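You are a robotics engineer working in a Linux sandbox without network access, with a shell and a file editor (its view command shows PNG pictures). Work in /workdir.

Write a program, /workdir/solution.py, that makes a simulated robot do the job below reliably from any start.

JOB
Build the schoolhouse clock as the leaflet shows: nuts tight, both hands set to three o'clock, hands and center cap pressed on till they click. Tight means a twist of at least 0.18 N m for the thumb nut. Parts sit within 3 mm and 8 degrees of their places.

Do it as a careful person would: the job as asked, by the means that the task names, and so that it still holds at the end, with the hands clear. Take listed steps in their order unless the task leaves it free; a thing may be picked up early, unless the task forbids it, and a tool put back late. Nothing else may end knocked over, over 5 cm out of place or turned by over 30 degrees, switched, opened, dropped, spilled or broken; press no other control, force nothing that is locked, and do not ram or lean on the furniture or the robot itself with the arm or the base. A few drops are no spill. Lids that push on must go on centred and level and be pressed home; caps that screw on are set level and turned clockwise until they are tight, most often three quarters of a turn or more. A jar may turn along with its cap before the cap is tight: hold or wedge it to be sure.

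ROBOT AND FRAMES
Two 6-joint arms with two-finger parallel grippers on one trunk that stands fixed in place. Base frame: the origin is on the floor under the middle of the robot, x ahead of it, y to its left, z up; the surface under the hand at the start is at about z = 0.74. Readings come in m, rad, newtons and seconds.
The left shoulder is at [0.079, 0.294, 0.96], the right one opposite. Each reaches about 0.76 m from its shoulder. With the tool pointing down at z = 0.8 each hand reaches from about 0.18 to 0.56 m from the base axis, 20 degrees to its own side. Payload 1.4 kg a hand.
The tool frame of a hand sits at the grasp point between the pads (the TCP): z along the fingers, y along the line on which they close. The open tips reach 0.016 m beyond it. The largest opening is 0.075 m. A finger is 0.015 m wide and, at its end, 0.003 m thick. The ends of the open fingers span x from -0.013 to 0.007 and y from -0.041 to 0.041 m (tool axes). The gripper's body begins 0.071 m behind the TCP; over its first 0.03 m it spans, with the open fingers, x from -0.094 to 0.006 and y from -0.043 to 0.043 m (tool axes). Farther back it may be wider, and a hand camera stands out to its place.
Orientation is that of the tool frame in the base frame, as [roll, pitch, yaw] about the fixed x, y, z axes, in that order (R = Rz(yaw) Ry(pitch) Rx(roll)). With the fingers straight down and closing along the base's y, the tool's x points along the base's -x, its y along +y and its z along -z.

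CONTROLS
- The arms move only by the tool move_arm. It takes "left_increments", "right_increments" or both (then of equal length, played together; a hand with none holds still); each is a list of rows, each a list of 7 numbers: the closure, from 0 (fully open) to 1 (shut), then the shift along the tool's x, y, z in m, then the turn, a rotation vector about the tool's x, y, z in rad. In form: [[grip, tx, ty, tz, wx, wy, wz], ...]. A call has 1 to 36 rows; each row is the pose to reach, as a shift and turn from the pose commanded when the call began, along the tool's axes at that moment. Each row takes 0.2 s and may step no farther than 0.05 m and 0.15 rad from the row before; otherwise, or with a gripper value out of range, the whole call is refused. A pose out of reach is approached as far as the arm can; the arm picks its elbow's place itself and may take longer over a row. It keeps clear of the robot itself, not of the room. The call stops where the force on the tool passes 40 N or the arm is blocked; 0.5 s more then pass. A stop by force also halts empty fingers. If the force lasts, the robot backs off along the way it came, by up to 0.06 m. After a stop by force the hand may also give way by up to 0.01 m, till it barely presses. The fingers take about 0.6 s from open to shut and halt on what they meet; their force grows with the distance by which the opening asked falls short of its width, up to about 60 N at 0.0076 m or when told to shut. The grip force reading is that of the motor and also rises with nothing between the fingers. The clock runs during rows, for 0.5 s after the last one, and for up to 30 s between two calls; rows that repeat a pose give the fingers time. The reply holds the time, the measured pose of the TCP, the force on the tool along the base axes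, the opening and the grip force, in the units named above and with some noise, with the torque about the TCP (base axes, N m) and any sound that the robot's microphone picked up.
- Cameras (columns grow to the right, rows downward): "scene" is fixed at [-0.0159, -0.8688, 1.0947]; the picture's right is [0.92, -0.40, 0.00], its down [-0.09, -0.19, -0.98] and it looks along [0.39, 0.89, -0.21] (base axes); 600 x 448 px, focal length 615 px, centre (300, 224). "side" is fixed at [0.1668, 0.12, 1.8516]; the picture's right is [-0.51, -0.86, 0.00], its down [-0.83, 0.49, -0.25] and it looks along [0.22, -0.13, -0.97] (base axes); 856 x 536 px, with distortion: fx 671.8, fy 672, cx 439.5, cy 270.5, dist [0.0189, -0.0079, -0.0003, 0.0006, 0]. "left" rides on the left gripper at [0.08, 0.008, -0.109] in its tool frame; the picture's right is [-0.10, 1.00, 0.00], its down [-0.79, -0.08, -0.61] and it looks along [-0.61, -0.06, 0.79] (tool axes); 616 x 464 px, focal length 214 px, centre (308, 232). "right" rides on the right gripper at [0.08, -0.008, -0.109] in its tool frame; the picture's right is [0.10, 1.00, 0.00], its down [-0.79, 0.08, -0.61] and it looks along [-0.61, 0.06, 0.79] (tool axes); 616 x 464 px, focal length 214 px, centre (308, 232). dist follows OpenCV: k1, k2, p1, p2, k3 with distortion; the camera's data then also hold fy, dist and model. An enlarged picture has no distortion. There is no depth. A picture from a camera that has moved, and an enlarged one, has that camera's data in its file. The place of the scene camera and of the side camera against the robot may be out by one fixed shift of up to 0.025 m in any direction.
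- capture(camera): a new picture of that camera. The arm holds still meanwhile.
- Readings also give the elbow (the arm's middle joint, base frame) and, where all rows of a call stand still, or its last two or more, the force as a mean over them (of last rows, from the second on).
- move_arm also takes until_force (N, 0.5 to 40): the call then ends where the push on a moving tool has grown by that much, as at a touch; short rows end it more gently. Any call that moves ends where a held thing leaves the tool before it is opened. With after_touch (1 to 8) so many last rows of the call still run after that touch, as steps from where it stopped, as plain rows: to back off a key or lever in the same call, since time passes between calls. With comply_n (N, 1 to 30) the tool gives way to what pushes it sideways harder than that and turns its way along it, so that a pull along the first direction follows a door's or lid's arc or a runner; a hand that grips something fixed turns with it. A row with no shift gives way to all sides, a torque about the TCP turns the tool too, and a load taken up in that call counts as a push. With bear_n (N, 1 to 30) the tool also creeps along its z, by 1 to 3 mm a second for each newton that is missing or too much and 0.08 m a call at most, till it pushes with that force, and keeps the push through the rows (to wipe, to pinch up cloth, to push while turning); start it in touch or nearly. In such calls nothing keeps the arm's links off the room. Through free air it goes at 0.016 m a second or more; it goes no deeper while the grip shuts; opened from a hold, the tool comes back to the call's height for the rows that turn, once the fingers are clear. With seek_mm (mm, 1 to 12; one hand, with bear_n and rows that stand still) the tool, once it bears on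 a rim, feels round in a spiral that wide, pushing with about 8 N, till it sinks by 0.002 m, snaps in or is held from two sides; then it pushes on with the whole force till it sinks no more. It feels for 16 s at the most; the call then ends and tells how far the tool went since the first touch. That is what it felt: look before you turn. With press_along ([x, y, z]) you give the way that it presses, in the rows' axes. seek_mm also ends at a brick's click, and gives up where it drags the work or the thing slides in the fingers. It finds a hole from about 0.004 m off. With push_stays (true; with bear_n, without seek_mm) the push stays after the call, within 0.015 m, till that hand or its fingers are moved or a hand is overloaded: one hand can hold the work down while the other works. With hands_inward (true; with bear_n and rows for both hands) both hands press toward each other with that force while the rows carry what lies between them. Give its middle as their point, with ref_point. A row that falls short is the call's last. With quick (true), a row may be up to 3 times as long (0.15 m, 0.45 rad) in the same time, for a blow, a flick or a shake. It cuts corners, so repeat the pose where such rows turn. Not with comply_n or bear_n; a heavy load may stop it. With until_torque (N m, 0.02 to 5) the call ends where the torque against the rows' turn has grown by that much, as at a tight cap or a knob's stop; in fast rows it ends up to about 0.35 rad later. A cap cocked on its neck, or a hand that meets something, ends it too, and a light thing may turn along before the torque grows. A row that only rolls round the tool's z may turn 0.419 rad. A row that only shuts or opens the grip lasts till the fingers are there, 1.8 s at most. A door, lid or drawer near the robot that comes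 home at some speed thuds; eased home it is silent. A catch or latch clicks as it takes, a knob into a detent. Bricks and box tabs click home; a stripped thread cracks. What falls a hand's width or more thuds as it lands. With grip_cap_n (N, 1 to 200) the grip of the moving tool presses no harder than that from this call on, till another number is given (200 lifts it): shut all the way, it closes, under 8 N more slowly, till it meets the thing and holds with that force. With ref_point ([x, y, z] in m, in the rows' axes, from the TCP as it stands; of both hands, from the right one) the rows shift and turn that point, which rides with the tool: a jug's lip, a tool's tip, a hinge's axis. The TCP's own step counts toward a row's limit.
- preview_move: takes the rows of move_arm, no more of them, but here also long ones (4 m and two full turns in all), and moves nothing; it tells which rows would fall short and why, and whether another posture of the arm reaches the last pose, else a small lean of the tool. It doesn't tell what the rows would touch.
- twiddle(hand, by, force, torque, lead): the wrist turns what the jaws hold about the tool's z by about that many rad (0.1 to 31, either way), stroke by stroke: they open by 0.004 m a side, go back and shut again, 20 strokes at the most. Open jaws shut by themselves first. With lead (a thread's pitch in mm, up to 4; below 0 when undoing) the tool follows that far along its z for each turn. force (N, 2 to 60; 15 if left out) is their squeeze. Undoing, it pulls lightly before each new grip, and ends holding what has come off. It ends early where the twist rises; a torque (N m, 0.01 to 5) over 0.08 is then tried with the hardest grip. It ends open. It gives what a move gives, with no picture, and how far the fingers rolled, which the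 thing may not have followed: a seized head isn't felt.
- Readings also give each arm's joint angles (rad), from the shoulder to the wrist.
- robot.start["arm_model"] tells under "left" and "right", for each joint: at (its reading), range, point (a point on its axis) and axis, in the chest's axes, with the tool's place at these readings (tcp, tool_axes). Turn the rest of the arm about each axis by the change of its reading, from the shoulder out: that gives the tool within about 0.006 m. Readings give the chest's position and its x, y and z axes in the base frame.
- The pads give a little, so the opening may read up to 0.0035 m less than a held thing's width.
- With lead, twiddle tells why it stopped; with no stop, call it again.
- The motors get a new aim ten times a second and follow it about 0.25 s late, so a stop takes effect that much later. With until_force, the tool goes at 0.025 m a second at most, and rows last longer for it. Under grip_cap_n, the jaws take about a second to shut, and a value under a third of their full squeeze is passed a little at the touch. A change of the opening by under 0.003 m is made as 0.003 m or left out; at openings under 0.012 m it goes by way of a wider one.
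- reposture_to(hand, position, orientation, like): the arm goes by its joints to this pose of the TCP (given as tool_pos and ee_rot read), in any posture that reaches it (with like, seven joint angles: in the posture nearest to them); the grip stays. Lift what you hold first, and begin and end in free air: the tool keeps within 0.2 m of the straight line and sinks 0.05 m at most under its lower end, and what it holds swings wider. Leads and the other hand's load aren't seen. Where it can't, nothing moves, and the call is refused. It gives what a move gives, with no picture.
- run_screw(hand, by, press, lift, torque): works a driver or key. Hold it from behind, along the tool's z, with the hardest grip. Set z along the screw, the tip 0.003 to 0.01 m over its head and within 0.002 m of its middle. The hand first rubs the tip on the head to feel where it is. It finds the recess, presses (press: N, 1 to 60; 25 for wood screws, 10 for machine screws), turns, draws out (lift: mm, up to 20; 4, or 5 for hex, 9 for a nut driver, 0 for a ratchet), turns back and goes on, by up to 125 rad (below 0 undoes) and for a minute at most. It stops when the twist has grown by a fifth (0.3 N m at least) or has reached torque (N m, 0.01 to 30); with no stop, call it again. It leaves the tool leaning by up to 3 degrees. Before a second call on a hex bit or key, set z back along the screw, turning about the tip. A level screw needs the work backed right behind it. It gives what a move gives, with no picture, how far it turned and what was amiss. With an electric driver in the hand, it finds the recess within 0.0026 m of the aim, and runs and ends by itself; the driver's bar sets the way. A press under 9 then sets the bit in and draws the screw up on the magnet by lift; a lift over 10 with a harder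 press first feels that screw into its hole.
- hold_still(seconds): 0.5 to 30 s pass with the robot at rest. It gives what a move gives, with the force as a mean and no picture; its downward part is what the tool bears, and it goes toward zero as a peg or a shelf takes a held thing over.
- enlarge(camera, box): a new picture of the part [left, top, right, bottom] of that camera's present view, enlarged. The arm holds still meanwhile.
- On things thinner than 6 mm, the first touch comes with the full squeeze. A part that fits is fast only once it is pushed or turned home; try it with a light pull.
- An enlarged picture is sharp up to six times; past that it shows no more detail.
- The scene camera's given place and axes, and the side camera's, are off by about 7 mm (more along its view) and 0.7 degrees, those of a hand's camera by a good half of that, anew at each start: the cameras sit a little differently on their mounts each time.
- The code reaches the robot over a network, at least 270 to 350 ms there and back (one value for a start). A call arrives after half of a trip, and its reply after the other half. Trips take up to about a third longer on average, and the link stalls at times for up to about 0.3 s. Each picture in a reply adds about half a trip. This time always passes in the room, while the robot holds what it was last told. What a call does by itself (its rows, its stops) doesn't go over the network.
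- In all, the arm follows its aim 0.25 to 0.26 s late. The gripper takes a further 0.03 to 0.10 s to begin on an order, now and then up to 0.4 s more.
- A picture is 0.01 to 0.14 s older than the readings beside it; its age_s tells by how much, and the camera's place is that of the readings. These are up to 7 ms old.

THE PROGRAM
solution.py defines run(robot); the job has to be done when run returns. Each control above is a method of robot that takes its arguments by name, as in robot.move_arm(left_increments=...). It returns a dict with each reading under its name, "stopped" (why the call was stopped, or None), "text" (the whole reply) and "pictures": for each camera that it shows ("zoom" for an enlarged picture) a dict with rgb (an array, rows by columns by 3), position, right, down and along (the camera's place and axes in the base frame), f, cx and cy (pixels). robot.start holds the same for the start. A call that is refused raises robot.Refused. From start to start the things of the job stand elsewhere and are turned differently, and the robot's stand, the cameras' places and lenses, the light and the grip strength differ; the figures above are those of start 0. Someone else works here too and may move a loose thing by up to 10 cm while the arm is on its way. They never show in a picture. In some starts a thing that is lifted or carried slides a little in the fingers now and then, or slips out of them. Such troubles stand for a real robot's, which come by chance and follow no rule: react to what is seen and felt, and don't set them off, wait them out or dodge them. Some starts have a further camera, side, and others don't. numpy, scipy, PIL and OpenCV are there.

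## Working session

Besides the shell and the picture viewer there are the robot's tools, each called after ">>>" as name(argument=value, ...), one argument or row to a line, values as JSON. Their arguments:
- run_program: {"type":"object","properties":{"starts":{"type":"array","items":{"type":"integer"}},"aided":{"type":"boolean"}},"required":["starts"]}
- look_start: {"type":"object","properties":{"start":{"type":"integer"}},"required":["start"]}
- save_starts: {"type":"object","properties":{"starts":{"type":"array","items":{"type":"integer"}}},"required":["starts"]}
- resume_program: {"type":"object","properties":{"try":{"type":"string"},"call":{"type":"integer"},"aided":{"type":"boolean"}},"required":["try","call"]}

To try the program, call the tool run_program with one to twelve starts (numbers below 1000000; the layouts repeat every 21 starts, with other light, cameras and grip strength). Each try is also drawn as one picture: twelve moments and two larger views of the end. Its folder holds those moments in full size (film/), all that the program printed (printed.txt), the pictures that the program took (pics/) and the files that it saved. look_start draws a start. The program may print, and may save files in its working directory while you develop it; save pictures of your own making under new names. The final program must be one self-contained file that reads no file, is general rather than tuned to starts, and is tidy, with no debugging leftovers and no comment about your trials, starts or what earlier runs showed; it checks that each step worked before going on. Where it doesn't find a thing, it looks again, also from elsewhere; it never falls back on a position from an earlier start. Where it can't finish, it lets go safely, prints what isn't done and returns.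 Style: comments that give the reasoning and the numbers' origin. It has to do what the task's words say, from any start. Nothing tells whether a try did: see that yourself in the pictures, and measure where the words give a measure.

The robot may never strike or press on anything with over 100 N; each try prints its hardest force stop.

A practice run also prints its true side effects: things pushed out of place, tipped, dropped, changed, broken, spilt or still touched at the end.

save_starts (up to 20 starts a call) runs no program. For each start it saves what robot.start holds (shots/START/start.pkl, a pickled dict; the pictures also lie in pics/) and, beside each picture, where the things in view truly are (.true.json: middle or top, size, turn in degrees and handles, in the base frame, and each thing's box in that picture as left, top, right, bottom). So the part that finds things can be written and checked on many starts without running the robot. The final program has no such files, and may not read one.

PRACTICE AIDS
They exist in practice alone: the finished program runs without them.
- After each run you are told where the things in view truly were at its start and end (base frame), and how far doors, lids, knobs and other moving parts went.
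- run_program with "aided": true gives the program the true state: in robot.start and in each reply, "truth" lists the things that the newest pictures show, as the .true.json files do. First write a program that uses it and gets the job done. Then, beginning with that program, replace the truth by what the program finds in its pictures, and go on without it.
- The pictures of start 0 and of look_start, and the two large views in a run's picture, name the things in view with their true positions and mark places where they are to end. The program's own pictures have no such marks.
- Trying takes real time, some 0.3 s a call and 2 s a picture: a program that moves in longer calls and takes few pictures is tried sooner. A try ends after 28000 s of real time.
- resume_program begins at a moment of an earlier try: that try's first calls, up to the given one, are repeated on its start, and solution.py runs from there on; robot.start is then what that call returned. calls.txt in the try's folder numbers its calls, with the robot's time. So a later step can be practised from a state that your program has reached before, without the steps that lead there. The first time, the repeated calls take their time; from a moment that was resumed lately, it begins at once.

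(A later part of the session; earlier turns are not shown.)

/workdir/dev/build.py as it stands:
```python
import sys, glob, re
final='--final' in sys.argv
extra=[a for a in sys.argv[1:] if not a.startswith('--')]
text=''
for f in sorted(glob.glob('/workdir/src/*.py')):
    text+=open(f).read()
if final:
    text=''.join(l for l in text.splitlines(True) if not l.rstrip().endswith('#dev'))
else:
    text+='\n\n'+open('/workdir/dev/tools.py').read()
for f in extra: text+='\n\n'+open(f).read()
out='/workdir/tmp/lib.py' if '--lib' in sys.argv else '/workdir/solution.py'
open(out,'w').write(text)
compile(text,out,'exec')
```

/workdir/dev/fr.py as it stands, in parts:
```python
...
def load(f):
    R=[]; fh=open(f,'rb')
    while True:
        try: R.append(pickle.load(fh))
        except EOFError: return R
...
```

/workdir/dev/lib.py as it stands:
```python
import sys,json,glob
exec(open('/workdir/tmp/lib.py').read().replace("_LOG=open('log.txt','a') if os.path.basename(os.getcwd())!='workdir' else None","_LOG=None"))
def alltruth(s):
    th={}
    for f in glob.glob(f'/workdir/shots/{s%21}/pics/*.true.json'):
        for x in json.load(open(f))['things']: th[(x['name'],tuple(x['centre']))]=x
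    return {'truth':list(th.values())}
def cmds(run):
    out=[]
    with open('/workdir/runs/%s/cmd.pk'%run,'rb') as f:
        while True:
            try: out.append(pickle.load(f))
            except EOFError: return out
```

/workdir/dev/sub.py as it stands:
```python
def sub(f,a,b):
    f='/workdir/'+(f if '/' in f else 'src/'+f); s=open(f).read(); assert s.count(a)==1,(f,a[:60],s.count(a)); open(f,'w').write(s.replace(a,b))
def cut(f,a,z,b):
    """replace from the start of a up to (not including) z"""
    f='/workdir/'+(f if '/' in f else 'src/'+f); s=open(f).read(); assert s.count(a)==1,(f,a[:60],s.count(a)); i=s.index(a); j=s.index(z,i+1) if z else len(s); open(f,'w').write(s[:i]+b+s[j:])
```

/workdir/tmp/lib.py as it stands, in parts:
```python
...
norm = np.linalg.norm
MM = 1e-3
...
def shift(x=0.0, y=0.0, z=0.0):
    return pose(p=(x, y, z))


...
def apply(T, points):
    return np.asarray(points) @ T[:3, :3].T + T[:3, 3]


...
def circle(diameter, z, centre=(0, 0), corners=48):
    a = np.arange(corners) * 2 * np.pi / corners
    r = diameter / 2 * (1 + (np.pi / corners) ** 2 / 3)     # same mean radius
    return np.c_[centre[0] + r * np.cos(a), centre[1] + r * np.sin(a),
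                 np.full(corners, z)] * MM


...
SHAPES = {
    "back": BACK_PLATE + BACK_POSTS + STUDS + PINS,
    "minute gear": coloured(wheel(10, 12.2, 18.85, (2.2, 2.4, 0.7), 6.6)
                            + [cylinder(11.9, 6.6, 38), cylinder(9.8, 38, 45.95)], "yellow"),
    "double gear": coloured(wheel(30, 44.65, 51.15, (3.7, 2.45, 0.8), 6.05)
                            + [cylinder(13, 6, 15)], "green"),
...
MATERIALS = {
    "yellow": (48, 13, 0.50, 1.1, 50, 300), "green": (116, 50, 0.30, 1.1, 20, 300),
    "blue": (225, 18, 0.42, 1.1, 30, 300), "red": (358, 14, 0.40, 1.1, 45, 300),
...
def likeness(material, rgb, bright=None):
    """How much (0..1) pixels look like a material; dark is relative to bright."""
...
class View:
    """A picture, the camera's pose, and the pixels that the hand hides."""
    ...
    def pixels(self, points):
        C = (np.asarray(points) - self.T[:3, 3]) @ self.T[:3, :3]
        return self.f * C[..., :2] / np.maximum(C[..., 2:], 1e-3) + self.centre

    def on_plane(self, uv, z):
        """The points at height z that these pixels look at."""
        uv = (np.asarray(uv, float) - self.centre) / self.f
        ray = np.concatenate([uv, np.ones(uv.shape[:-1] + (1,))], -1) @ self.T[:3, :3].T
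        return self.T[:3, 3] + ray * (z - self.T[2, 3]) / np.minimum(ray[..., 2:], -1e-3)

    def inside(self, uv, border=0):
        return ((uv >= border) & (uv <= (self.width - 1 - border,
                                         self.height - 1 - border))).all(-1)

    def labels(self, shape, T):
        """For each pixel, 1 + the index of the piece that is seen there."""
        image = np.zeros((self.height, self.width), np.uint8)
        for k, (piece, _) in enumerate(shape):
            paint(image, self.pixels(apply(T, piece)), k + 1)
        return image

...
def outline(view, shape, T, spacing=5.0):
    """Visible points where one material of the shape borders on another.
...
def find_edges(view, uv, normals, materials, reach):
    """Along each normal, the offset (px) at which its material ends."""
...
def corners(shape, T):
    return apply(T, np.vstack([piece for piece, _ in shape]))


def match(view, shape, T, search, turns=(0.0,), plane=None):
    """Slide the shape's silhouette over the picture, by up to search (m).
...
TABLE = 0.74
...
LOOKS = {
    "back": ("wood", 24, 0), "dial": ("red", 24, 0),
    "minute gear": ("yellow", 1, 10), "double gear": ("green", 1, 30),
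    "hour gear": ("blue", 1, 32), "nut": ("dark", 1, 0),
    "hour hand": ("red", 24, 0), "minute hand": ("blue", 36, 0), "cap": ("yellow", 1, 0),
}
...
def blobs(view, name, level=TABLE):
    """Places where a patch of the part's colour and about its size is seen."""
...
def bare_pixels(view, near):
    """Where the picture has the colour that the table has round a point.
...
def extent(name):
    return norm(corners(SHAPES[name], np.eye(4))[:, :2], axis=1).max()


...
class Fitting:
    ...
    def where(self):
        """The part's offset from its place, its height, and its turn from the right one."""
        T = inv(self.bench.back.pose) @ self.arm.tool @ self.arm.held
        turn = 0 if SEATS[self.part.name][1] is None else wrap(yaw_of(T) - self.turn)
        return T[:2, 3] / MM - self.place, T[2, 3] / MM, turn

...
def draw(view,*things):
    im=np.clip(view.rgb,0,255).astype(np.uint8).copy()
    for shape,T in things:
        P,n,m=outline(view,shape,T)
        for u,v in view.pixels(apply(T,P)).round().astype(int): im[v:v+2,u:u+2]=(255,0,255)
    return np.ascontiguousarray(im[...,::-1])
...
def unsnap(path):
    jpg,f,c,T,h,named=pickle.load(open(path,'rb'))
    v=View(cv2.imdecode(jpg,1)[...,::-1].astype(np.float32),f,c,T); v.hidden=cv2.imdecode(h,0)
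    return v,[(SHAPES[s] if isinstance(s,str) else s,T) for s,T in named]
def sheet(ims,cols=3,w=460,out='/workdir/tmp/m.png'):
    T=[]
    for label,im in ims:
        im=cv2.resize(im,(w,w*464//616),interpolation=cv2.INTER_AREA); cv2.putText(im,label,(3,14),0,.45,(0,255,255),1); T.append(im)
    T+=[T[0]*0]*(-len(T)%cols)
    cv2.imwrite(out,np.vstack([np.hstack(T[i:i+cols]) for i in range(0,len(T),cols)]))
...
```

>>> run_program(
  starts=[38,26,28,39,27,23],
)

```text
start 38: the program ran to its end; ended at 203 s after 129 calls; force stops 0; side effects: none; picture: runs/038_start38/film.png
truly, at the start (base frame, m): clock back middle [0.563, 0.087, 0.77], turned -90.0 degrees; minute gear middle [0.447, -0.118, 0.763], turned -179.0 degrees; double gear middle [0.507, -0.073, 0.747], turned -64.0 degrees; hour gear middle [0.696, -0.078, 0.755], turned -3.0 degrees; clock dial middle [0.569, 0.289, 0.746], turned 6.0 degrees; thumb nut middle [0.394, -0.025, 0.745], turned 66.0 degrees; thumb nut middle [0.678, -0.159, 0.745], turned -139.0 degrees; thumb nut middle [0.732, 0.001, 0.745], turned -130.0 degrees; short hour hand middle [0.407, 0.114, 0.744], turned 1.0 degrees; long minute hand middle [0.421, 0.371, 0.744], turned -121.0 degrees; center cap middle [0.484, -0.159, 0.745], turned 143.0 degrees; top bar middle [0.45, -0.5, 0.748], turned -90.0 degrees; middle beam middle [0.515, -0.5, 0.746], turned -90.0 degrees; red bead middle [0.465, -0.348, 0.748], turned -90.0 degrees; green bead middle [0.531, -0.348, 0.748], turned -90.0 degrees; yellow bead middle [0.465, -0.282, 0.748], turned -90.0 degrees
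truly, at the end (base frame, m): clock back middle [0.563, 0.087, 0.77], turned -90.0 degrees; minute gear middle [0.447, -0.118, 0.763], turned -179.0 degrees; double gear middle [0.507, -0.073, 0.747], turned -64.0 degrees; hour gear middle [0.677, -0.087, 0.755], turned -2.0 degrees; clock dial middle [0.569, 0.289, 0.746], turned 6.0 degrees; thumb nut middle [0.394, -0.025, 0.745], turned 66.0 degrees; thumb nut middle [0.678, -0.159, 0.745], turned -139.0 degrees; thumb nut middle [0.613, -0.031, 0.745], turned -122.0 degrees; short hour hand middle [0.39, 0.118, 0.744], turned 0.0 degrees; long minute hand middle [0.421, 0.371, 0.744], turned -121.0 degrees; center cap middle [0.468, -0.152, 0.745], turned 142.0 degrees; blue bead middle [0.465, -0.216, 0.748], turned -90.0 degrees; yellow bead middle [0.531, -0.216, 0.748], turned -90.0 degrees; yellow bead middle [0.465, -0.282, 0.748], turned -90.0 degrees; blue bead middle [0.531, -0.282, 0.748], turned -90.0 degrees; red bead middle [0.597, -0.216, 0.748], turned -90.0 degrees
hour gear inf way [-25.98 -15.  ] moved [-21.5   -4.81] turn 1
nut inf way [-125.57  -33.65] moved [-122.54  -30.83] turn -0
hour hand 0.0 way [-28.98   7.76] moved [-16.51   3.07] turn -1
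cap 0.0 way [-28.98   7.76] moved [-14.82  12.95] turn 2

start 26: the program ran to its end; ended at 218 s after 124 calls; force stops 0; side effects: none; picture: runs/038_start26/film.png
truly, at the start (base frame, m): clock back middle [0.496, -0.114, 0.77], turned -135.0 degrees; minute gear middle [0.345, -0.042, 0.763], turned 151.0 degrees; double gear middle [0.435, -0.241, 0.747], turned 24.0 degrees; hour gear middle [0.418, 0.053, 0.755], turned 48.0 degrees; clock dial middle [0.658, 0.007, 0.746], turned 137.0 degrees; thumb nut middle [0.453, -0.372, 0.745], turned 106.0 degrees; thumb nut middle [0.407, -0.023, 0.745], turned 130.0 degrees; thumb nut middle [0.536, -0.253, 0.745], turned -157.0 degrees; short hour hand middle [0.283, -0.091, 0.744], turned 15.0 degrees; long minute hand middle [0.493, 0.113, 0.744], turned -122.0 degrees; center cap middle [0.37, -0.32, 0.745], turned 28.0 degrees; red bead middle [0.269, -0.363, 0.748], turned -135.0 degrees; yellow bead middle [0.223, -0.316, 0.748], turned -135.0 degrees; red bead middle [0.223, -0.409, 0.748], turned -135.0 degrees; blue bead middle [0.176, -0.269, 0.748], turned -135.0 degrees; blue bead middle [0.176, -0.363, 0.748], turned -135.0 degrees
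truly, at the end (base frame, m): clock back middle [0.496, -0.114, 0.77], turned -135.0 degrees; minute gear middle [0.345, -0.042, 0.763], turned 151.0 degrees; double gear middle [0.435, -0.241, 0.747], turned 24.0 degrees; hour gear middle [0.418, 0.053, 0.755], turned 48.0 degrees; clock dial middle [0.648, 0.011, 0.746], turned 137.0 degrees; thumb nut middle [0.453, -0.372, 0.745], turned 106.0 degrees; thumb nut middle [0.407, -0.023, 0.745], turned 130.0 degrees; thumb nut middle [0.536, -0.253, 0.745], turned -157.0 degrees; short hour hand middle [0.286, -0.111, 0.744], turned 15.0 degrees; long minute hand middle [0.493, 0.113, 0.744], turned -122.0 degrees; center cap middle [0.358, -0.318, 0.745], turned 28.0 degrees; red bead middle [0.269, -0.363, 0.748], turned -135.0 degrees; yellow bead middle [0.223, -0.316, 0.748], turned -135.0 degrees; red bead middle [0.223, -0.409, 0.748], turned -135.0 degrees; blue bead middle [0.176, -0.363, 0.748], turned -135.0 degrees; blue bead middle [0.176, -0.269, 0.748], turned -135.0 degrees
dial inf way [-28.98   7.76] moved [-2.72  3.86] turn -0
dial inf way [-25.98  15.  ] moved [-7.06 -2.88] turn 0
hour hand 0.0 way [ -0. -30.] moved [ -1.35 -19.  ] turn -0
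cap 0.0 way [-28.98   7.76] moved [-11.19 -13.02] turn 2

start 28: the program ran to its end; ended at 218 s after 143 calls; force stops 0; side effects: none; picture: runs/038_start28/film.png
truly, at the start (base frame, m): clock back middle [0.561, -0.078, 0.77], turned 34.0 degrees; minute gear middle [0.385, 0.041, 0.763], turned 28.0 degrees; double gear middle [0.498, -0.396, 0.747], turned -150.0 degrees; hour gear middle [0.533, -0.261, 0.755], turned -154.0 degrees; clock dial middle [0.721, 0.076, 0.746], turned -140.0 degrees; thumb nut middle [0.358, -0.154, 0.745], turned 107.0 degrees; thumb nut middle [0.324, -0.077, 0.745], turned -169.0 degrees; thumb nut middle [0.467, -0.172, 0.745], turned -65.0 degrees; short hour hand middle [0.417, -0.21, 0.744], turned 46.0 degrees; long minute hand middle [0.578, 0.158, 0.744], turned -170.0 degrees; center cap middle [0.462, 0.086, 0.745], turned 29.0 degrees; blue bead middle [0.247, -0.199, 0.748], turned -135.0 degrees; yellow bead middle [0.293, -0.245, 0.748], turned -135.0 degrees; yellow bead middle [0.2, -0.245, 0.748], turned -135.0 degrees; blue bead middle [0.247, -0.292, 0.748], turned -135.0 degrees; red bead middle [0.34, -0.292, 0.748], turned -135.0 degrees
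truly, at the end (base frame, m): clock back middle [0.561, -0.078, 0.77], turned 34.0 degrees; minute gear middle [0.385, 0.041, 0.763], turned 28.0 degrees; double gear middle [0.498, -0.396, 0.747], turned -150.0 degrees; hour gear middle [0.533, -0.261, 0.755], turned -154.0 degrees; clock dial middle [0.723, 0.01, 0.746], turned -139.0 degrees; thumb nut middle [0.358, -0.154, 0.745], turned 107.0 degrees; thumb nut middle [0.324, -0.077, 0.745], turned -169.0 degrees; thumb nut middle [0.467, -0.172, 0.745], turned -65.0 degrees; short hour hand middle [0.402, -0.203, 0.744], turned 46.0 degrees; long minute hand middle [0.578, 0.158, 0.744], turned -170.0 degrees; center cap middle [0.456, 0.079, 0.745], turned 23.0 degrees; blue bead middle [0.247, -0.199, 0.748], turned -135.0 degrees; yellow bead middle [0.293, -0.245, 0.748], turned -135.0 degrees; red bead middle [0.34, -0.292, 0.748], turned -135.0 degrees; yellow bead middle [0.2, -0.245, 0.748], turned -135.0 degrees; blue bead middle [0.247, -0.292, 0.748], turned -135.0 degrees
the dial is not where it was
dial inf way [-48.3   12.94] moved [  2.34 -70.1 ] turn 1
dial inf way [-53.03  53.03] moved [-1.31  1.25] turn -0
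dial inf way [-53.03  53.03] moved [-3.81 -0.65] turn 0
hour hand 0.0 way [-28.98   7.76] moved [-14.62   4.13] turn 1
cap 0.0 way [-28.98  -7.76] moved [-7.3  -5.85] turn 1

start 39: the program ran to its end; ended at 153 s after 95 calls; force stops 0; side effects: none; picture: runs/038_start39/film.png
truly, at the start (base frame, m): clock back middle [0.531, 0.02, 0.77], turned -90.0 degrees; minute gear middle [0.713, -0.245, 0.763], turned 126.0 degrees; double gear middle [0.582, -0.19, 0.747], turned -169.0 degrees; hour gear middle [0.494, -0.152, 0.755], turned 152.0 degrees; clock dial middle [0.545, 0.232, 0.746], turned 100.0 degrees; thumb nut middle [0.496, -0.267, 0.745], turned -114.0 degrees; thumb nut middle [0.375, -0.258, 0.745], turned -12.0 degrees; thumb nut middle [0.408, 0.046, 0.745], turned 99.0 degrees; short hour hand middle [0.658, 0.021, 0.744], turned 91.0 degrees; long minute hand middle [0.354, -0.014, 0.744], turned -19.0 degrees; center cap middle [0.396, 0.114, 0.745], turned -164.0 degrees; red bead middle [0.415, -0.448, 0.748], turned -90.0 degrees; yellow bead middle [0.415, -0.382, 0.748], turned -90.0 degrees; top bar middle [0.4, -0.6, 0.748], turned -90.0 degrees; blue bead middle [0.415, -0.316, 0.748], turned -90.0 degrees; green bead middle [0.481, -0.448, 0.748], turned -90.0 degrees
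truly, at the end (base frame, m): clock back middle [0.531, 0.02, 0.77], turned -90.0 degrees; minute gear middle [0.713, -0.245, 0.763], turned 126.0 degrees; double gear middle [0.582, -0.19, 0.747], turned -169.0 degrees; hour gear middle [0.494, -0.152, 0.755], turned 152.0 degrees; clock dial middle [0.545, 0.232, 0.746], turned 100.0 degrees; thumb nut middle [0.496, -0.267, 0.745], turned -114.0 degrees; thumb nut middle [0.375, -0.258, 0.745], turned -12.0 degrees; thumb nut middle [0.408, 0.046, 0.745], turned 99.0 degrees; short hour hand middle [0.633, -0.028, 0.744], turned 86.0 degrees; long minute hand middle [0.354, -0.014, 0.744], turned -19.0 degrees; center cap middle [0.38, 0.121, 0.745], turned -163.0 degrees; blue bead middle [0.415, -0.316, 0.748], turned -90.0 degrees; yellow bead middle [0.415, -0.382, 0.748], turned -90.0 degrees; red bead middle [0.415, -0.448, 0.748], turned -90.0 degrees; yellow bead middle [0.481, -0.316, 0.748], turned -90.0 degrees; blue bead middle [0.481, -0.382, 0.748], turned -90.0 degrees
hour hand inf way [-37.5  -64.95] moved [-27.61 -51.92] turn -6
cap 0.0 way [-25.98  15.  ] moved [-13.47   2.62] turn -1

start 27: the program ran to its end; ended at 153 s after 97 calls; force stops 0; side effects: none; picture: runs/038_start27/film.png
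truly, at the start (base frame, m): clock back middle [0.481, 0.02, 0.77], turned -90.0 degrees; minute gear middle [0.465, -0.24, 0.763], turned 10.0 degrees; double gear middle [0.565, -0.152, 0.747], turned -42.0 degrees; hour gear middle [0.57, -0.251, 0.755], turned -105.0 degrees; clock dial middle [0.537, 0.223, 0.746], turned 174.0 degrees; thumb nut middle [0.467, -0.135, 0.745], turned 85.0 degrees; thumb nut middle [0.352, -0.081, 0.745], turned 47.0 degrees; thumb nut middle [0.405, -0.198, 0.745], turned -10.0 degrees; short hour hand middle [0.34, -0.004, 0.744], turned -159.0 degrees; long minute hand middle [0.401, 0.166, 0.744], turned 27.0 degrees; center cap middle [0.621, -0.047, 0.745], turned -170.0 degrees; yellow bead middle [0.431, -0.316, 0.748], turned -90.0 degrees; blue bead middle [0.365, -0.316, 0.748], turned -90.0 degrees; blue bead middle [0.431, -0.382, 0.748], turned -90.0 degrees; yellow bead middle [0.365, -0.382, 0.748], turned -90.0 degrees; red bead middle [0.497, -0.316, 0.748], turned -90.0 degrees
truly, at the end (base frame, m): clock back middle [0.481, 0.02, 0.77], turned -90.0 degrees; minute gear middle [0.465, -0.24, 0.763], turned 10.0 degrees; double gear middle [0.565, -0.152, 0.747], turned -42.0 degrees; hour gear middle [0.57, -0.251, 0.755], turned -105.0 degrees; clock dial middle [0.537, 0.223, 0.746], turned 174.0 degrees; thumb nut middle [0.467, -0.135, 0.745], turned 85.0 degrees; thumb nut middle [0.352, -0.081, 0.745], turned 47.0 degrees; thumb nut middle [0.405, -0.198, 0.745], turned -10.0 degrees; short hour hand middle [0.319, -0.002, 0.744], turned -154.0 degrees; long minute hand middle [0.401, 0.166, 0.744], turned 27.0 degrees; center cap middle [0.618, -0.061, 0.745], turned -168.0 degrees; leaflet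 middle [0.776, 0.029, 0.873], turned -88.0 degrees; red bead middle [0.497, -0.316, 0.748], turned -90.0 degrees; yellow bead middle [0.431, -0.316, 0.748], turned -90.0 degrees; red bead middle [0.497, -0.382, 0.748], turned -90.0 degrees; blue bead middle [0.365, -0.316, 0.748], turned -90.0 degrees
hour hand 0.0 way [-28.98   7.76] moved [-22.32   1.64] turn 6
cap 0.2 way [ -7.76 -28.98] moved [ -2.97 -15.85] turn -1

start 23: the program ran to its end; ended at 246 s after 189 calls; force stops 0; side effects: none; picture: runs/038_start23/film.png
truly, at the start (base frame, m): clock back middle [0.515, 0.157, 0.77], turned -82.0 degrees; minute gear middle [0.384, 0.105, 0.763], turned 44.0 degrees; double gear middle [0.667, 0.094, 0.747], turned 84.0 degrees; hour gear middle [0.577, 0.01, 0.755], turned 66.0 degrees; clock dial middle [0.556, 0.395, 0.746], turned -38.0 degrees; thumb nut middle [0.436, -0.053, 0.745], turned -121.0 degrees; thumb nut middle [0.651, -0.168, 0.745], turned -154.0 degrees; thumb nut middle [0.429, 0.015, 0.745], turned -144.0 degrees; short hour hand middle [0.334, 0.09, 0.744], turned -95.0 degrees; long minute hand middle [0.384, 0.3, 0.744], turned 119.0 degrees; center cap middle [0.588, -0.085, 0.745], turned 102.0 degrees; blue bead middle [0.415, -0.166, 0.748], turned -90.0 degrees; yellow bead middle [0.415, -0.232, 0.748], turned -90.0 degrees; yellow bead middle [0.481, -0.166, 0.748], turned -90.0 degrees; blue bead middle [0.481, -0.232, 0.748], turned -90.0 degrees; red bead middle [0.415, -0.298, 0.748], turned -90.0 degrees
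truly, at the end (base frame, m): clock back middle [0.515, 0.157, 0.77], turned -82.0 degrees; minute gear middle [0.384, 0.105, 0.763], turned 44.0 degrees; double gear middle [0.667, 0.094, 0.747], turned 84.0 degrees; hour gear middle [0.577, 0.01, 0.755], turned 66.0 degrees; clock dial middle [0.556, 0.395, 0.746], turned -38.0 degrees; thumb nut middle [0.436, -0.053, 0.745], turned -121.0 degrees; thumb nut middle [0.651, -0.168, 0.745], turned -154.0 degrees; thumb nut middle [0.429, 0.015, 0.745], turned -144.0 degrees; short hour hand middle [0.321, 0.079, 0.744], turned -93.0 degrees; long minute hand middle [0.384, 0.3, 0.744], turned 119.0 degrees; center cap middle [0.574, -0.072, 0.745], turned 102.0 degrees; red bead middle [0.547, -0.166, 0.748], turned -90.0 degrees; yellow bead middle [0.481, -0.166, 0.748], turned -90.0 degrees; red bead middle [0.547, -0.232, 0.748], turned -90.0 degrees; blue bead middle [0.415, -0.166, 0.748], turned -90.0 degrees; blue bead middle [0.481, -0.232, 0.748], turned -90.0 degrees
hour hand 0.1 way [-21.21 -21.21] moved [-12.88 -13.69] turn 3
cap 0.2 way [-25.98  15.  ] moved [-16.05  11.42] turn 2
```

```bash
cd /workdir; for r in 038_start26 038_start28 038_start38; do echo $r; grep -e DRAG -e touch -e dragged -e "locate" -e "close in" runs/$r/log.txt | tr -s ' ' | cut -c1-150 | head -22; done; grep -c . runs/038_start23/log.txt; grep -e false -e "spot cap" runs/038_start23/log.txt | cut -c1-100; cat dev/show.py
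```

```text
038_start26
 100.0 DRAG? dial 0.531 0.14
 100.0 DRAG dial right 0 [ 0.53 1.2 0.98 0.47 -0.04 1.79] [-28.98 7.76 0. ]
 109.3 locate dial 0.92 [667.4 3.57 742.23 0.05 0.01 135.37] moved [0.14 8.61 2.23]
 112.3 locate dial 0.956 [668.52 3.59 743.81 -0.01 -0.03 135.32] moved [1.12 0.01 1.58]
 114.8 close in [-0.18 -1.1 -1.77]
 116.1 close in [-0.84 -0.31 -1.41]
 118.5 touch [ 0.05 0.22 -0.88 -0.36 -0.11 0.13] [-0.49 -0.35 0.68] [3.5, 2.5, 1.7]
 121.6 dragged [-25.5 5.07 -1.72] [2.7, 0.8, 0.2] 
 139.6 DRAG? dial 0.481 0.143
 139.6 DRAG dial left 0 [-0.39 1.2 0.97 0.47 -0.04 1.79] [-25.98 15. 0. ]
 147.3 locate dial 0.909 [664.22 -6.01 739.06 0.47 -0.24 134.49] moved [-0.32 -4.84 -0.94]
 150.3 locate dial 0.877 [663.18 -9.21 739.92 0.41 -0.33 134.12] moved [-1.03 -3.2 0.86]
 152.5 close in [ 1.51 -0.36 4.54]
 153.8 close in [ 1.02 -0.14 1.28]
 156.2 touch [ 0.22 -0.81 -0.79 0.16 0. 0.22] [ 0.33 -0.15 1.1 ] [2.0, -0.8, 3.4]
 159.4 dragged [-23.5 12.59 0.01] [3.3, -1.3, 2.3] 
 163.2 DRAG? hour hand 0.217 0.0832
 163.2 DRAG hour hand right 0 [ 0.58 0.28 2.66 -0.09 0.05 -1.67] [ -0. -30. 0.]
 175.8 locate hour hand 0.983 [ 258.16 -102.89 743.63 0.03 0.24 12.74] moved [-4.51 1.37 3.63]
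 178.7 locate hour hand 0.976 [ 258.42 -102.81 743.84 0.08 0.19 12.7 ] moved [0.26 0.08 0.21]
 180.8 close in [-1.62 -0.82 -0.41]
 183.2 touch [ 0.74 0.35 -0.38 -0.23 0.36 -0.09] [-0.14 0.73 0.52] [0.1, 0.6, 1.9]
038_start28
 98.6 DRAG? dial 0.631 0.235
 98.6 DRAG dial left 0 [-0.29 1.16 1.17 0.13 0.14 1.77] [-48.3 12.94 0. ]
 107.2 locate dial 0.124 [ 807.97 85.1 739.26 0.06 0.09 -139.81] moved [86.71 1.65 -0.74]
 122.1 DRAG? dial 0.834 0.303
 122.1 DRAG dial left 0 [-0.39 1.23 1.09 0.03 0.17 1.76] [-53.03 53.03 0. ]
 128.9 locate dial 0.96 [ 721.44 11.35 740.19 0.06 0.37 -139.46] moved [-2.16 -2. 0.19]
 131.3 locate dial 0.966 [ 721.38 10.98 740.67 0.11 0.4 -139.47] moved [-0.06 -0.38 0.48]
 133.2 close in [-0.4 -0.39 -1.19]
 135.4 touch [-1.41 -0.63 0.62 0.15 -0.06 -0.06] [ 1.07 1.28 -0.01] [2.2, -0.8, 1.1]
 140.1 dragged [-54.82 50.86 -4.16] [1.4, -0.6, 0.5] 
 150.6 DRAG? dial 0.806 0.303
 150.6 DRAG dial left 0 [-0.49 1.26 1.03 0.05 0.06 -1.54] [-53.03 53.03 0. ]
 157.2 locate dial 0.951 [ 718.74 12.34 740.19 -0.35 0.15 -139.9 ] moved [-3.56 -2.27 0.19]
 159.6 locate dial 0.935 [ 717.9 10.05 740.54 -0.41 0.18 -140.07] moved [-0.84 -2.28 0.35]
 161.7 close in [ 0.01 -0.27 -1.51]
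 163.9 touch [-0.1 -0.85 -0.53 -0.1 0.05 -0.11] [-0.93 0.32 -0.25] [-2.2, 1.5, 2.1]
 168.4 dragged [-54.09 50.96 -3.56] [0.9, 0.1, 1.1] 
 171.7 DRAG? hour hand 0.135 0.0447
 171.7 DRAG hour hand right 0 [ 0.39 0.51 2.25 0.11 -0.12 1.44] [-28.98 7.76 0. ]
 185.6 locate hour hand 0.987 [ 413.97 -224.54 742.62 -0.11 0.19 45.07] moved [ 0.9 -1.71 2.62]
 188.0 locate hour hand 0.97 [ 414.14 -224.45 742.88 -0.16 0.24 45.14] moved [0.17 0.08 0.26]
 189.8 close in [-0.3 -0.5 -0.14]
038_start38
 99.7 DRAG? hour gear 0.573 0.235
 99.7 DRAG hour gear right 0 [ 0.39 1.22 1.03 0.19 -0.05 1.54] [-25.98 -15. 0. ]
 108.6 locate hour gear 0.978 [703.3 -89.65 738.47 0.02 0.28 12.78] moved [-1.86 5.18 -1.53]
 111.5 locate hour gear 0.979 [703.46 -90. 739.06 0.03 0.36 12.74] moved [ 0.16 -0.34 0.59]
 113.4 close in [ 0.89 -0.1 1.78]
 115.6 touch [-0.85 -0.66 0.26 0.19 -0.11 0.14] [0.36 1.02 0.21] [-0.8, -0.4, 1.8]
 118.4 dragged [-24.45 -13.44 -0.19] [0.9, 0.4, 1.8] 
 121.8 DRAG? nut 3.07 1.52
 121.8 DRAG nut right 0.075 [ 0.4 1.47 0.77 -0.29 0.23 1.69] [-125.57 -33.65 0. ]
 126.6 locate nut 0.87 [740.31 -10.79 736.66 -0.05 0.09 6.56] moved [-8.59 7.35 -3.34]
 129.3 locate nut 0.81 [740.86 -10.44 737.93 -0.05 0.13 9.28] moved [0.55 0.35 1.27]
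 131.5 close in [-0.83 -0.51 -2.76]
 132.8 close in [-0.73 -0.71 -2.66]
 134.4 close in [ 0.53 -1.64 -1.18]
 136.7 touch [-0.66 -0.23 0.2 -0.17 -0.07 -0.04] [-0.19 0.69 0.12] [-2.5, -1.3, 2.2]
 143.7 dragged [-124.57 -32.83 1.3 ] [0.7, 0.4, 0.0] 
 158.0 DRAG? hour hand 0.135 0.0447
 158.0 DRAG hour hand left 0 [-0.35 0.6 2.08 0.18 -0.12 1.46] [-28.98 7.76 0. ]
 164.8 locate hour hand 0.962 [408.12 105.89 742.29 0.03 0.28 0.19] moved [ 1.32 -0.99 2.29]
 167.3 locate hour hand 0.958 [408.5 105.75 742.6 -0.05 0.22 0.14] moved [ 0.37 -0.13 0.31]
 169.2 close in [ 0.02 -0.3 -0.48]
 171.4 touch [-0.32 0.23 -1. 0. -0.01 -0.06] [-0.26 0.58 0.87] [-3.3, 0.6, 2.0]
93
  72.3 spot cap 0.573 0.317 [381.37 120.08 739.85  -0.    -0.     3.76]
  85.8 spot cap 0.571 0.209 [383.87 115.69 740.31  -0.01   0.     1.68]
  88.6 spot cap 0.547 0.312 [386.68 116.98 740.15   0.    -0.     5.57]
  91.1 spot cap 0.328 0 [ 419.98 -221.39  740.1    -0.      0.      2.21]
  91.1 spot cap 0.638 0.333 [378.09 112.61 739.86  -0.    -0.     2.7 ]
  91.1 spot cap 0.44 0 [ 482.94 -152.55  740.19   -0.      0.      1.37]
  95.6 spot cap 0.316 0.382 [ 501.23 -149.32  739.79   -0.01    0.      2.41]
  95.6 spot cap 0.661 0.226 [377.88 115.05 740.36   0.    -0.     4.13]
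  99.2 spot cap 0.473 0.354 [ 441.42 -219.92  739.83    0.      0.      0.92]
  99.2 spot cap 0.385 0.179 [ 484.9  -150.75  740.18   -0.      0.      0.91]
 104.7 spot cap 0.552 0.302 [381.5  116.09 739.93  -0.01   0.    -2.61]
 111.0 spot cap 0.54 0.341 [381.71 119.13 739.94   0.    -0.   -12.36]
 114.0 spot cap 0.601 0.205 [379.31 114.24 740.31  -0.     0.01   1.16]
 117.4 spot cap 0.57 0.186 [381.32 115.07 739.91   0.    -0.     5.25]
 120.7 spot cap 0.551 0.405 [383.32 117.87 739.62  -0.     0.01  -0.6 ]
 130.3 spot cap 0.437 0.468 [ 442.3  -220.23  739.88   -0.      0.01    1.18]
 130.3 spot cap 0.369 0.237 [ 485.72 -151.06  740.21    0.      0.      1.66]
 133.9 spot cap 0.35 0.377 [ 502.79 -152.4   739.54   -0.      0.01   -1.47]
 137.4 spot cap 0.345 0 [ 419.55 -220.1   740.09    0.      0.      0.72]
 137.4 spot cap 0.449 0.273 [ 483.07 -153.58  740.17   -0.      0.      2.72]
 140.8 spot cap 0.381 0.449 [ 430.14 -217.62  739.44    0.01   -0.      3.75]
 143.9 spot cap 0.324 0.33 [ 436.68 -221.8   738.97   -0.01   -0.02  -16.52]
 143.9 spot cap 0.404 0 [ 506.08 -151.14  739.8    -0.01   -0.    -35.39]
 147.6 spot cap 0.358 0.512 [ 442.27 -216.39  739.93   -0.      0.     -2.72]
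 147.6 spot cap 0.445 0 [ 485.4  -150.91  740.16   -0.      0.      1.33]
 152.1 spot cap 0.373 0.703 [592.51 -62.56 738.99   0.     0.   -14.05]
 158.2 spot cap 0.54 0.302 [381.76 115.63 740.55  -0.01   0.    -0.17]
 164.5 spot cap 0.567 0.268 [382.76 119.01 739.73  -0.     0.   -10.1 ]
 167.4 spot cap 0.601 0.162 [379.3  114.83 740.01  -0.     0.01   1.7 ]
 170.8 spot cap 0.593 0.197 [378.82 114.93 739.91  -0.     0.     0.76]
 174.1 spot cap 0.525 0.381 [383.13 117.89 739.78  -0.     0.01   7.78]
 183.7 spot cap 0.45 0.489 [ 441.73 -218.97  739.88    0.      0.01   -0.97]
 183.7 spot cap 0.357 0.237 [ 485.11 -150.44  740.22   -0.      0.      1.9 ]
 187.3 spot cap 0.308 0.423 [ 502.65 -152.11  739.53   -0.01    0.01   -5.23]
 187.3 spot cap 0.672 0.213 [380.07 112.91 740.2    0.     0.01 -10.2 ]
 191.3 spot cap 0.327 0.15 [ 419.3  -220.69  740.1     0.      0.     -1.6 ]
 191.3 spot cap 0.438 0 [ 474.3  -154.49  739.86   -0.     -0.      2.12]
 194.7 spot cap 0.33 0.42 [ 429.62 -218.46  739.46   -0.01   -0.     -2.89]
 194.7 spot cap 0.552 0.657 [590.33 -62.57 739.95   0.     0.     0.71]
 198.3 spot cap 0.354 0.424 [ 444.33 -224.89  738.81    0.      0.01   13.02]
 198.3 spot cap 0.411 0.433 [ 510.64 -150.03  739.69   -0.01   -0.     -8.82]
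 198.3 spot cap 0.504 0.683 [596.71 -61.75 739.72   0.    -0.     1.05]
 245.3 spot cap 0.322 1 [580.67 -50.33 738.85  -0.03  -0.01   3.33]
# show.py run cols width patterns...
import sys,glob
exec(open('/workdir/tmp/lib.py').read().replace("_LOG=open('log.txt','a') if os.path.basename(os.getcwd())!='workdir' else None","_LOG=None"))
d=glob.glob('/workdir/runs/'+sys.argv[1]+'*')[0]
fs=[f for p in sys.argv[4:] for f in sorted(glob.glob(d+'/s*'+p+'*.pk'))]
ims=[]
for f in fs:
    v,th=unsnap(f); ims.append((os.path.basename(f)[1:-3],draw(v,*th)))
sheet(ims,int(sys.argv[2]),int(sys.argv[3]))
```

```bash
cd /workdir; python3 - <<'E'
exec(open('/workdir/dev/lib.py').read())
S=pickle.load(open('/workdir/runs/038_start23/cp-1.pkl','rb'))
ims=[]
for rgb,f,c,T,h in S['views']:
    v=View(rgb.astype(np.float32),f,c,T); v.hidden=h
    uv=v.pixels([0.590,-0.07,0.745]).astype(int); 
    bl=list(blobs(v,'cap')); near=[b for b in bl if norm(b[:2,3]-(0.59,-0.07))<0.03]
    bare=bare_pixels(v,v.on_plane(v.centre,TABLE)); fr=None
    if near and bare is not None:
        q=v.pixels(apply(near[0],circle(2*extent('cap')/MM+16,0))); u,w=q[v.inside(q)].astype(int).T; fr=bare[w,u].sum()/48
    print(uv,len(bl),len(near),fr)
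    im=cv2.copyMakeBorder(rgb[...,::-1],80,80,80,80,0); u,w=np.clip(uv,0,(615,463))+80
    ims.append(('',im[w-45:w+45,u-60:u+60].copy()))
for f in sorted(glob.glob('/workdir/runs/038_start23/s*spotcap.pk')):
    v,th=unsnap(f)
    if norm(th[0][1][:2,3]-(0.59,-0.06))<0.03: ims.append((f[-22:-3],draw(v,*th)))
sheet(ims,4,300)
E
```

```text
[227 237] 3 0 None
[292 164] 1 0 None
[317 239] 3 0 None
[271 302] 1 0 None
[342 224] 7 0 None
[257 128] 4 0 None
[252 215] 7 0 None
[304 290] 5 0 None
```

View /workdir/tmp/m.png

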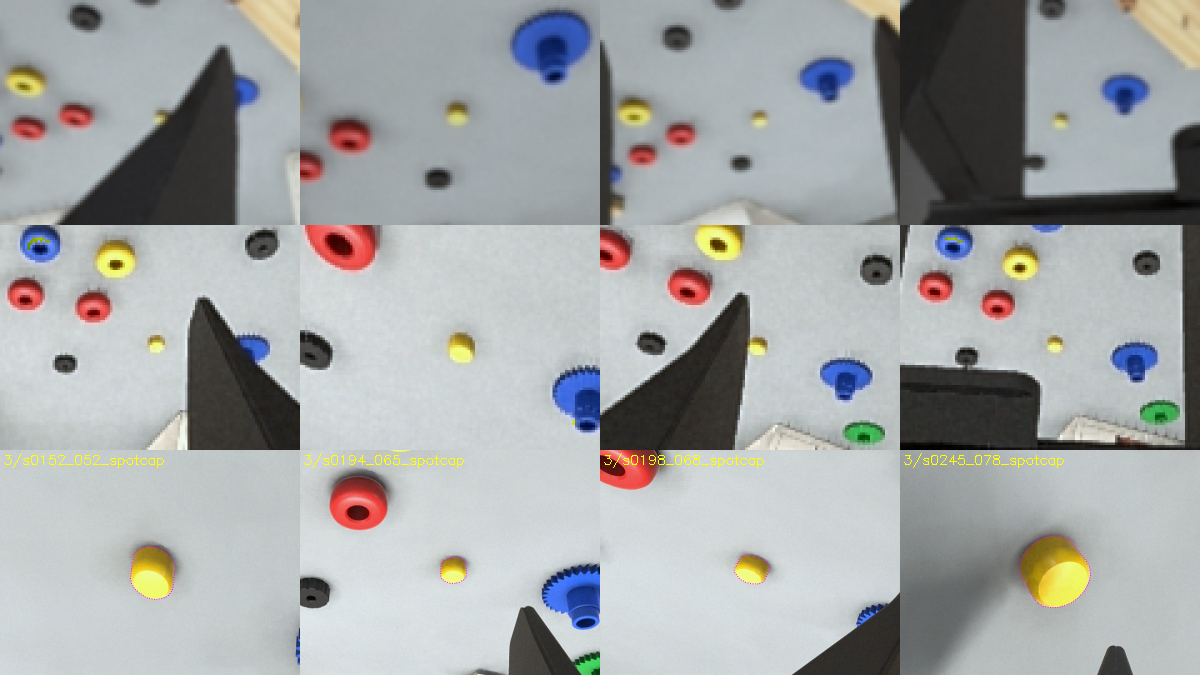

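```bash
cd /workdir; python3 - <<'E'
exec(open('/workdir/dev/lib.py').read())
S=pickle.load(open('/workdir/runs/038_start23/cp-1.pkl','rb'))
print([a['balance'] for a in S['arms']])
for k in (1,2,4,5):
    rgb,f,c,T,h=S['views'][k]
    v=View(rgb.astype(np.float32),f,c,T); u,w=v.pixels([0.590,-0.07,0.745]).astype(int)
    p=v.rgb[w-12:w+12,u-12:u+12]; hsv=cv2.cvtColor(p.copy(),cv2.COLOR_RGB2HSV); m=(hsv[...,1]>0.25)&(hsv[...,0]<90)&(hsv[...,0]>20)
    print(k,m.sum(),(likeness('yellow',p)>0.5).sum(),'h',np.percentile(hsv[m][:,0],[10,50,90]),'s',np.percentile(hsv[m][:,1],[10,50,90]),'v',np.percentile(hsv[m][:,2],[10,50,90]),(v.labels(SHAPES['cap'],shift(.59,-.07,.74))>0).sum())
for f in sorted(glob.glob('/workdir/runs/038_start23/s*spotcap.pk')):
    v,th=unsnap(f); T=th[0][1]
    if norm(T[:2,3]-(0.59,-0.06))<0.03:
        P,n,m=outline(v,SHAPES['cap'],T); uv=v.pixels(apply(T,P)); o,fd=find_edges(v,uv,n,m,3)
        print(f[-22:],np.where(fd,o,9).round(1)); lab=v.labels(SHAPES['cap'],T)>0; hsv=cv2.cvtColor(v.rgb,cv2.COLOR_RGB2HSV)[lab]; print(np.percentile(hsv,[10,50,90],axis=0).T.ravel())
E
```

```text
[array([0.93, 0.99, 1.09], dtype=float32), array([0.95, 0.99, 1.07], dtype=float32)]
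1 57 20 h [44.86 53.6  63.77] s [0.28 0.42 0.64] v [106.2 167.  209. ] 88
2 21 2 h [44.73 52.   58.48] s [0.28 0.36 0.47] v [131. 178. 222.] 46
4 35 10 h [45.85 52.94 66.48] s [0.3  0.44 0.71] v [149.2 191.  251.6] 52
5 108 43 h [45.48 52.3  65.45] s [0.33 0.51 0.81] v [135.  214.5 252. ] 133
3/s0152_052_spotcap.pk [-2.4 -2.  -2.  -1.3 -0.8 -0.7 -0.5 -0.6 -0.9 -1.7 -2.  -1.7  9.   9.   9.   9.   9.   9.   9.   9.   9.   9.   9.   9.   9.   9.   9.   9.   9.  -0.3 -0.4 -0.3 -0.3 -0.2 -0.3 -0.8 -1.1
 -1.2 -1.2 -1.4 -0.9 -0.4 -0.6 -0.3 -0.3 -0.5 -0.7 -0.5 -0.4 -0.5 -0.5 -0.6 -0.2 -0.6 -0.4 -0.5 -0.7 -0.6 -0.6  0.8 -0.4 -0.7 -0.6 -0.3]
[ 45.71  48.89  65.31   0.46   0.65   0.88 139.   228.   252.  ]
3/s0194_065_spotcap.pk [-1.1 -0.8  9.   9.   9.   9.   9.   9.   9.   9.   9.   9.   9.  -0.6 -0.5 -0.8 -0.9 -0.9 -0.3 -0.4 -0.1 -0.5 -0.1 -0.1 -0.8 -0.7 -0.4 -0.7 -0.3 -0.7 -1.2 -1.  -0.9 -0.8 -0.7]
[ 45.62  48.99  65.59   0.42   0.68   0.86 142.   232.   252.  ]
3/s0198_068_spotcap.pk [-1.2 -0.4 -0.8 -0.2 -0.2 -0.6 -0.7  9.   9.   9.   9.   9.   9.   9.   9.   9.   9.   9.   9.   9.  -1.1 -0.2 -0.6 -0.8 -0.6 -0.9 -0.6 -0.6 -0.6 -0.6 -0.5  0.1 -0.  -0.1  0.1 -0.1 -0.2
 -0.5 -0.6 -0.6 -0.5]
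[ 45.78  48.46  65.59   0.45   0.73   0.86 140.   225.   252.  ]
3/s0245_078_spotcap.pk [-0.  -0.2 -0.3 -0.5 -0.7 -0.7 -0.6 -0.2  0.2  0.4  0.8  0.8  1.1  1.   1.2  1.   1.1  0.7  0.6  0.1 -0.2 -0.1 -0.4 -0.8 -0.2 -0.2 -0.  -0.1  0.2 -0.  -0.1 -0.2  0.2  0.2  0.3 -0.  -0.2
 -0.3 -1.2 -1.2 -0.5 -1.3 -1.2  0.1  0.   0.4  0.2  0.1  0.4  0.2 -0.1 -0.1  0.2 -0.   0.2 -0.2 -0.3  0.  -0.1  0.1 -0.  -0.2 -0.1 -0.  -0.1  0.1 -0.4 -0.  -0.2  0.3  0.1  0.8  0.2  0.3
 -0.6 -1.3 -1.  -1.  -0.4 -1.1 -0.9 -0.4 -0.   0.3  0.3  0.3  0.1  0.   0.2  0.1]
[ 46.11  48.26  62.34   0.55   0.72   0.89 122.   208.   246.  ]
```

```bash
cd /workdir; PYTHONPATH=dev python3 - <<'E'
from sub import *
sub('c_vision.py','"yellow": (48, 13, 0.50, 1.1, 50, 300)','"yellow": (52, 17, 0.50, 1.1, 50, 300)')
E
python3 dev/build.py --lib; cat > tmp/rec.py <<'E'
exec(open('/workdir/dev/lib.py').read())
from collections import Counter
C=Counter()
for f in sorted(glob.glob('/workdir/runs/03[78]*/cp-1.pkl')):
    S=pickle.load(open(f,'rb')); P=[(d['name'],d['pose']) for d in S['parts']]
    for rgb,fo,c,T,h in S['views']:
        for g in (1,1.3,1.6):
            x=rgb.astype(np.float32); m=x.max(2,keepdims=True); v=View(np.maximum(m-g*(m-x),0),fo,c,T); v.hidden=h
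            for name in ('minute gear','double gear','hour gear','hour hand','minute hand','cap')+(('nut',) if g==1 else ()):
                mine=[A for n,A in P if n==name]; vis=[]
                for A in mine:
                    uv=v.pixels(corners(SHAPES[name],A))
                    if v.inside(uv,3).all() and not h[uv[:,1].astype(int),uv[:,0].astype(int)].any(): vis.append(A)
                C[name,g,'vis']+=len(vis); st=LOOKS[name][1]
                for B in blobs(v,name):
                    if any(norm(B[:2,3]-A[:2,3])<0.6*extent(n) for n,A in P if n!=name): continue
                    B,sc=match(v,SHAPES[name],B,0.015+0.3*extent(name),np.arange(st)*2*np.pi/st)
                    if sc>0.1:
                        if any(norm(B[:2,3]-A[:2,3])<0.03 for A in vis): C[name,g,'hit']+=1
                        elif not any(norm(B[:2,3]-A[:2,3])<0.03 for A in mine): C[name,g,'false']+=1
for name in ('minute gear','double gear','hour gear','hour hand','minute hand','cap','nut'): print(name,[(C[name,g,'hit'],C[name,g,'vis'],C[name,g,'false']) for g in (1,1.3,1.6)])
E
time python3 tmp/rec.py
```

```text
minute gear [(100, 105, 298), (105, 105, 489), (97, 105, 464)]
double gear [(99, 99, 249), (99, 99, 252), (99, 99, 251)]
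hour gear [(92, 92, 244), (92, 92, 311), (92, 92, 383)]
hour hand [(98, 98, 477), (98, 98, 496), (98, 98, 549)]
minute hand [(93, 99, 340), (98, 99, 369), (98, 99, 389)]
cap [(89, 116, 335), (103, 116, 717), (106, 116, 459)]
nut [(320, 329, 604), (0, 0, 0), (0, 0, 0)]
real	1m56.276s
user	1m57.284s
sys	0m1.149s
```

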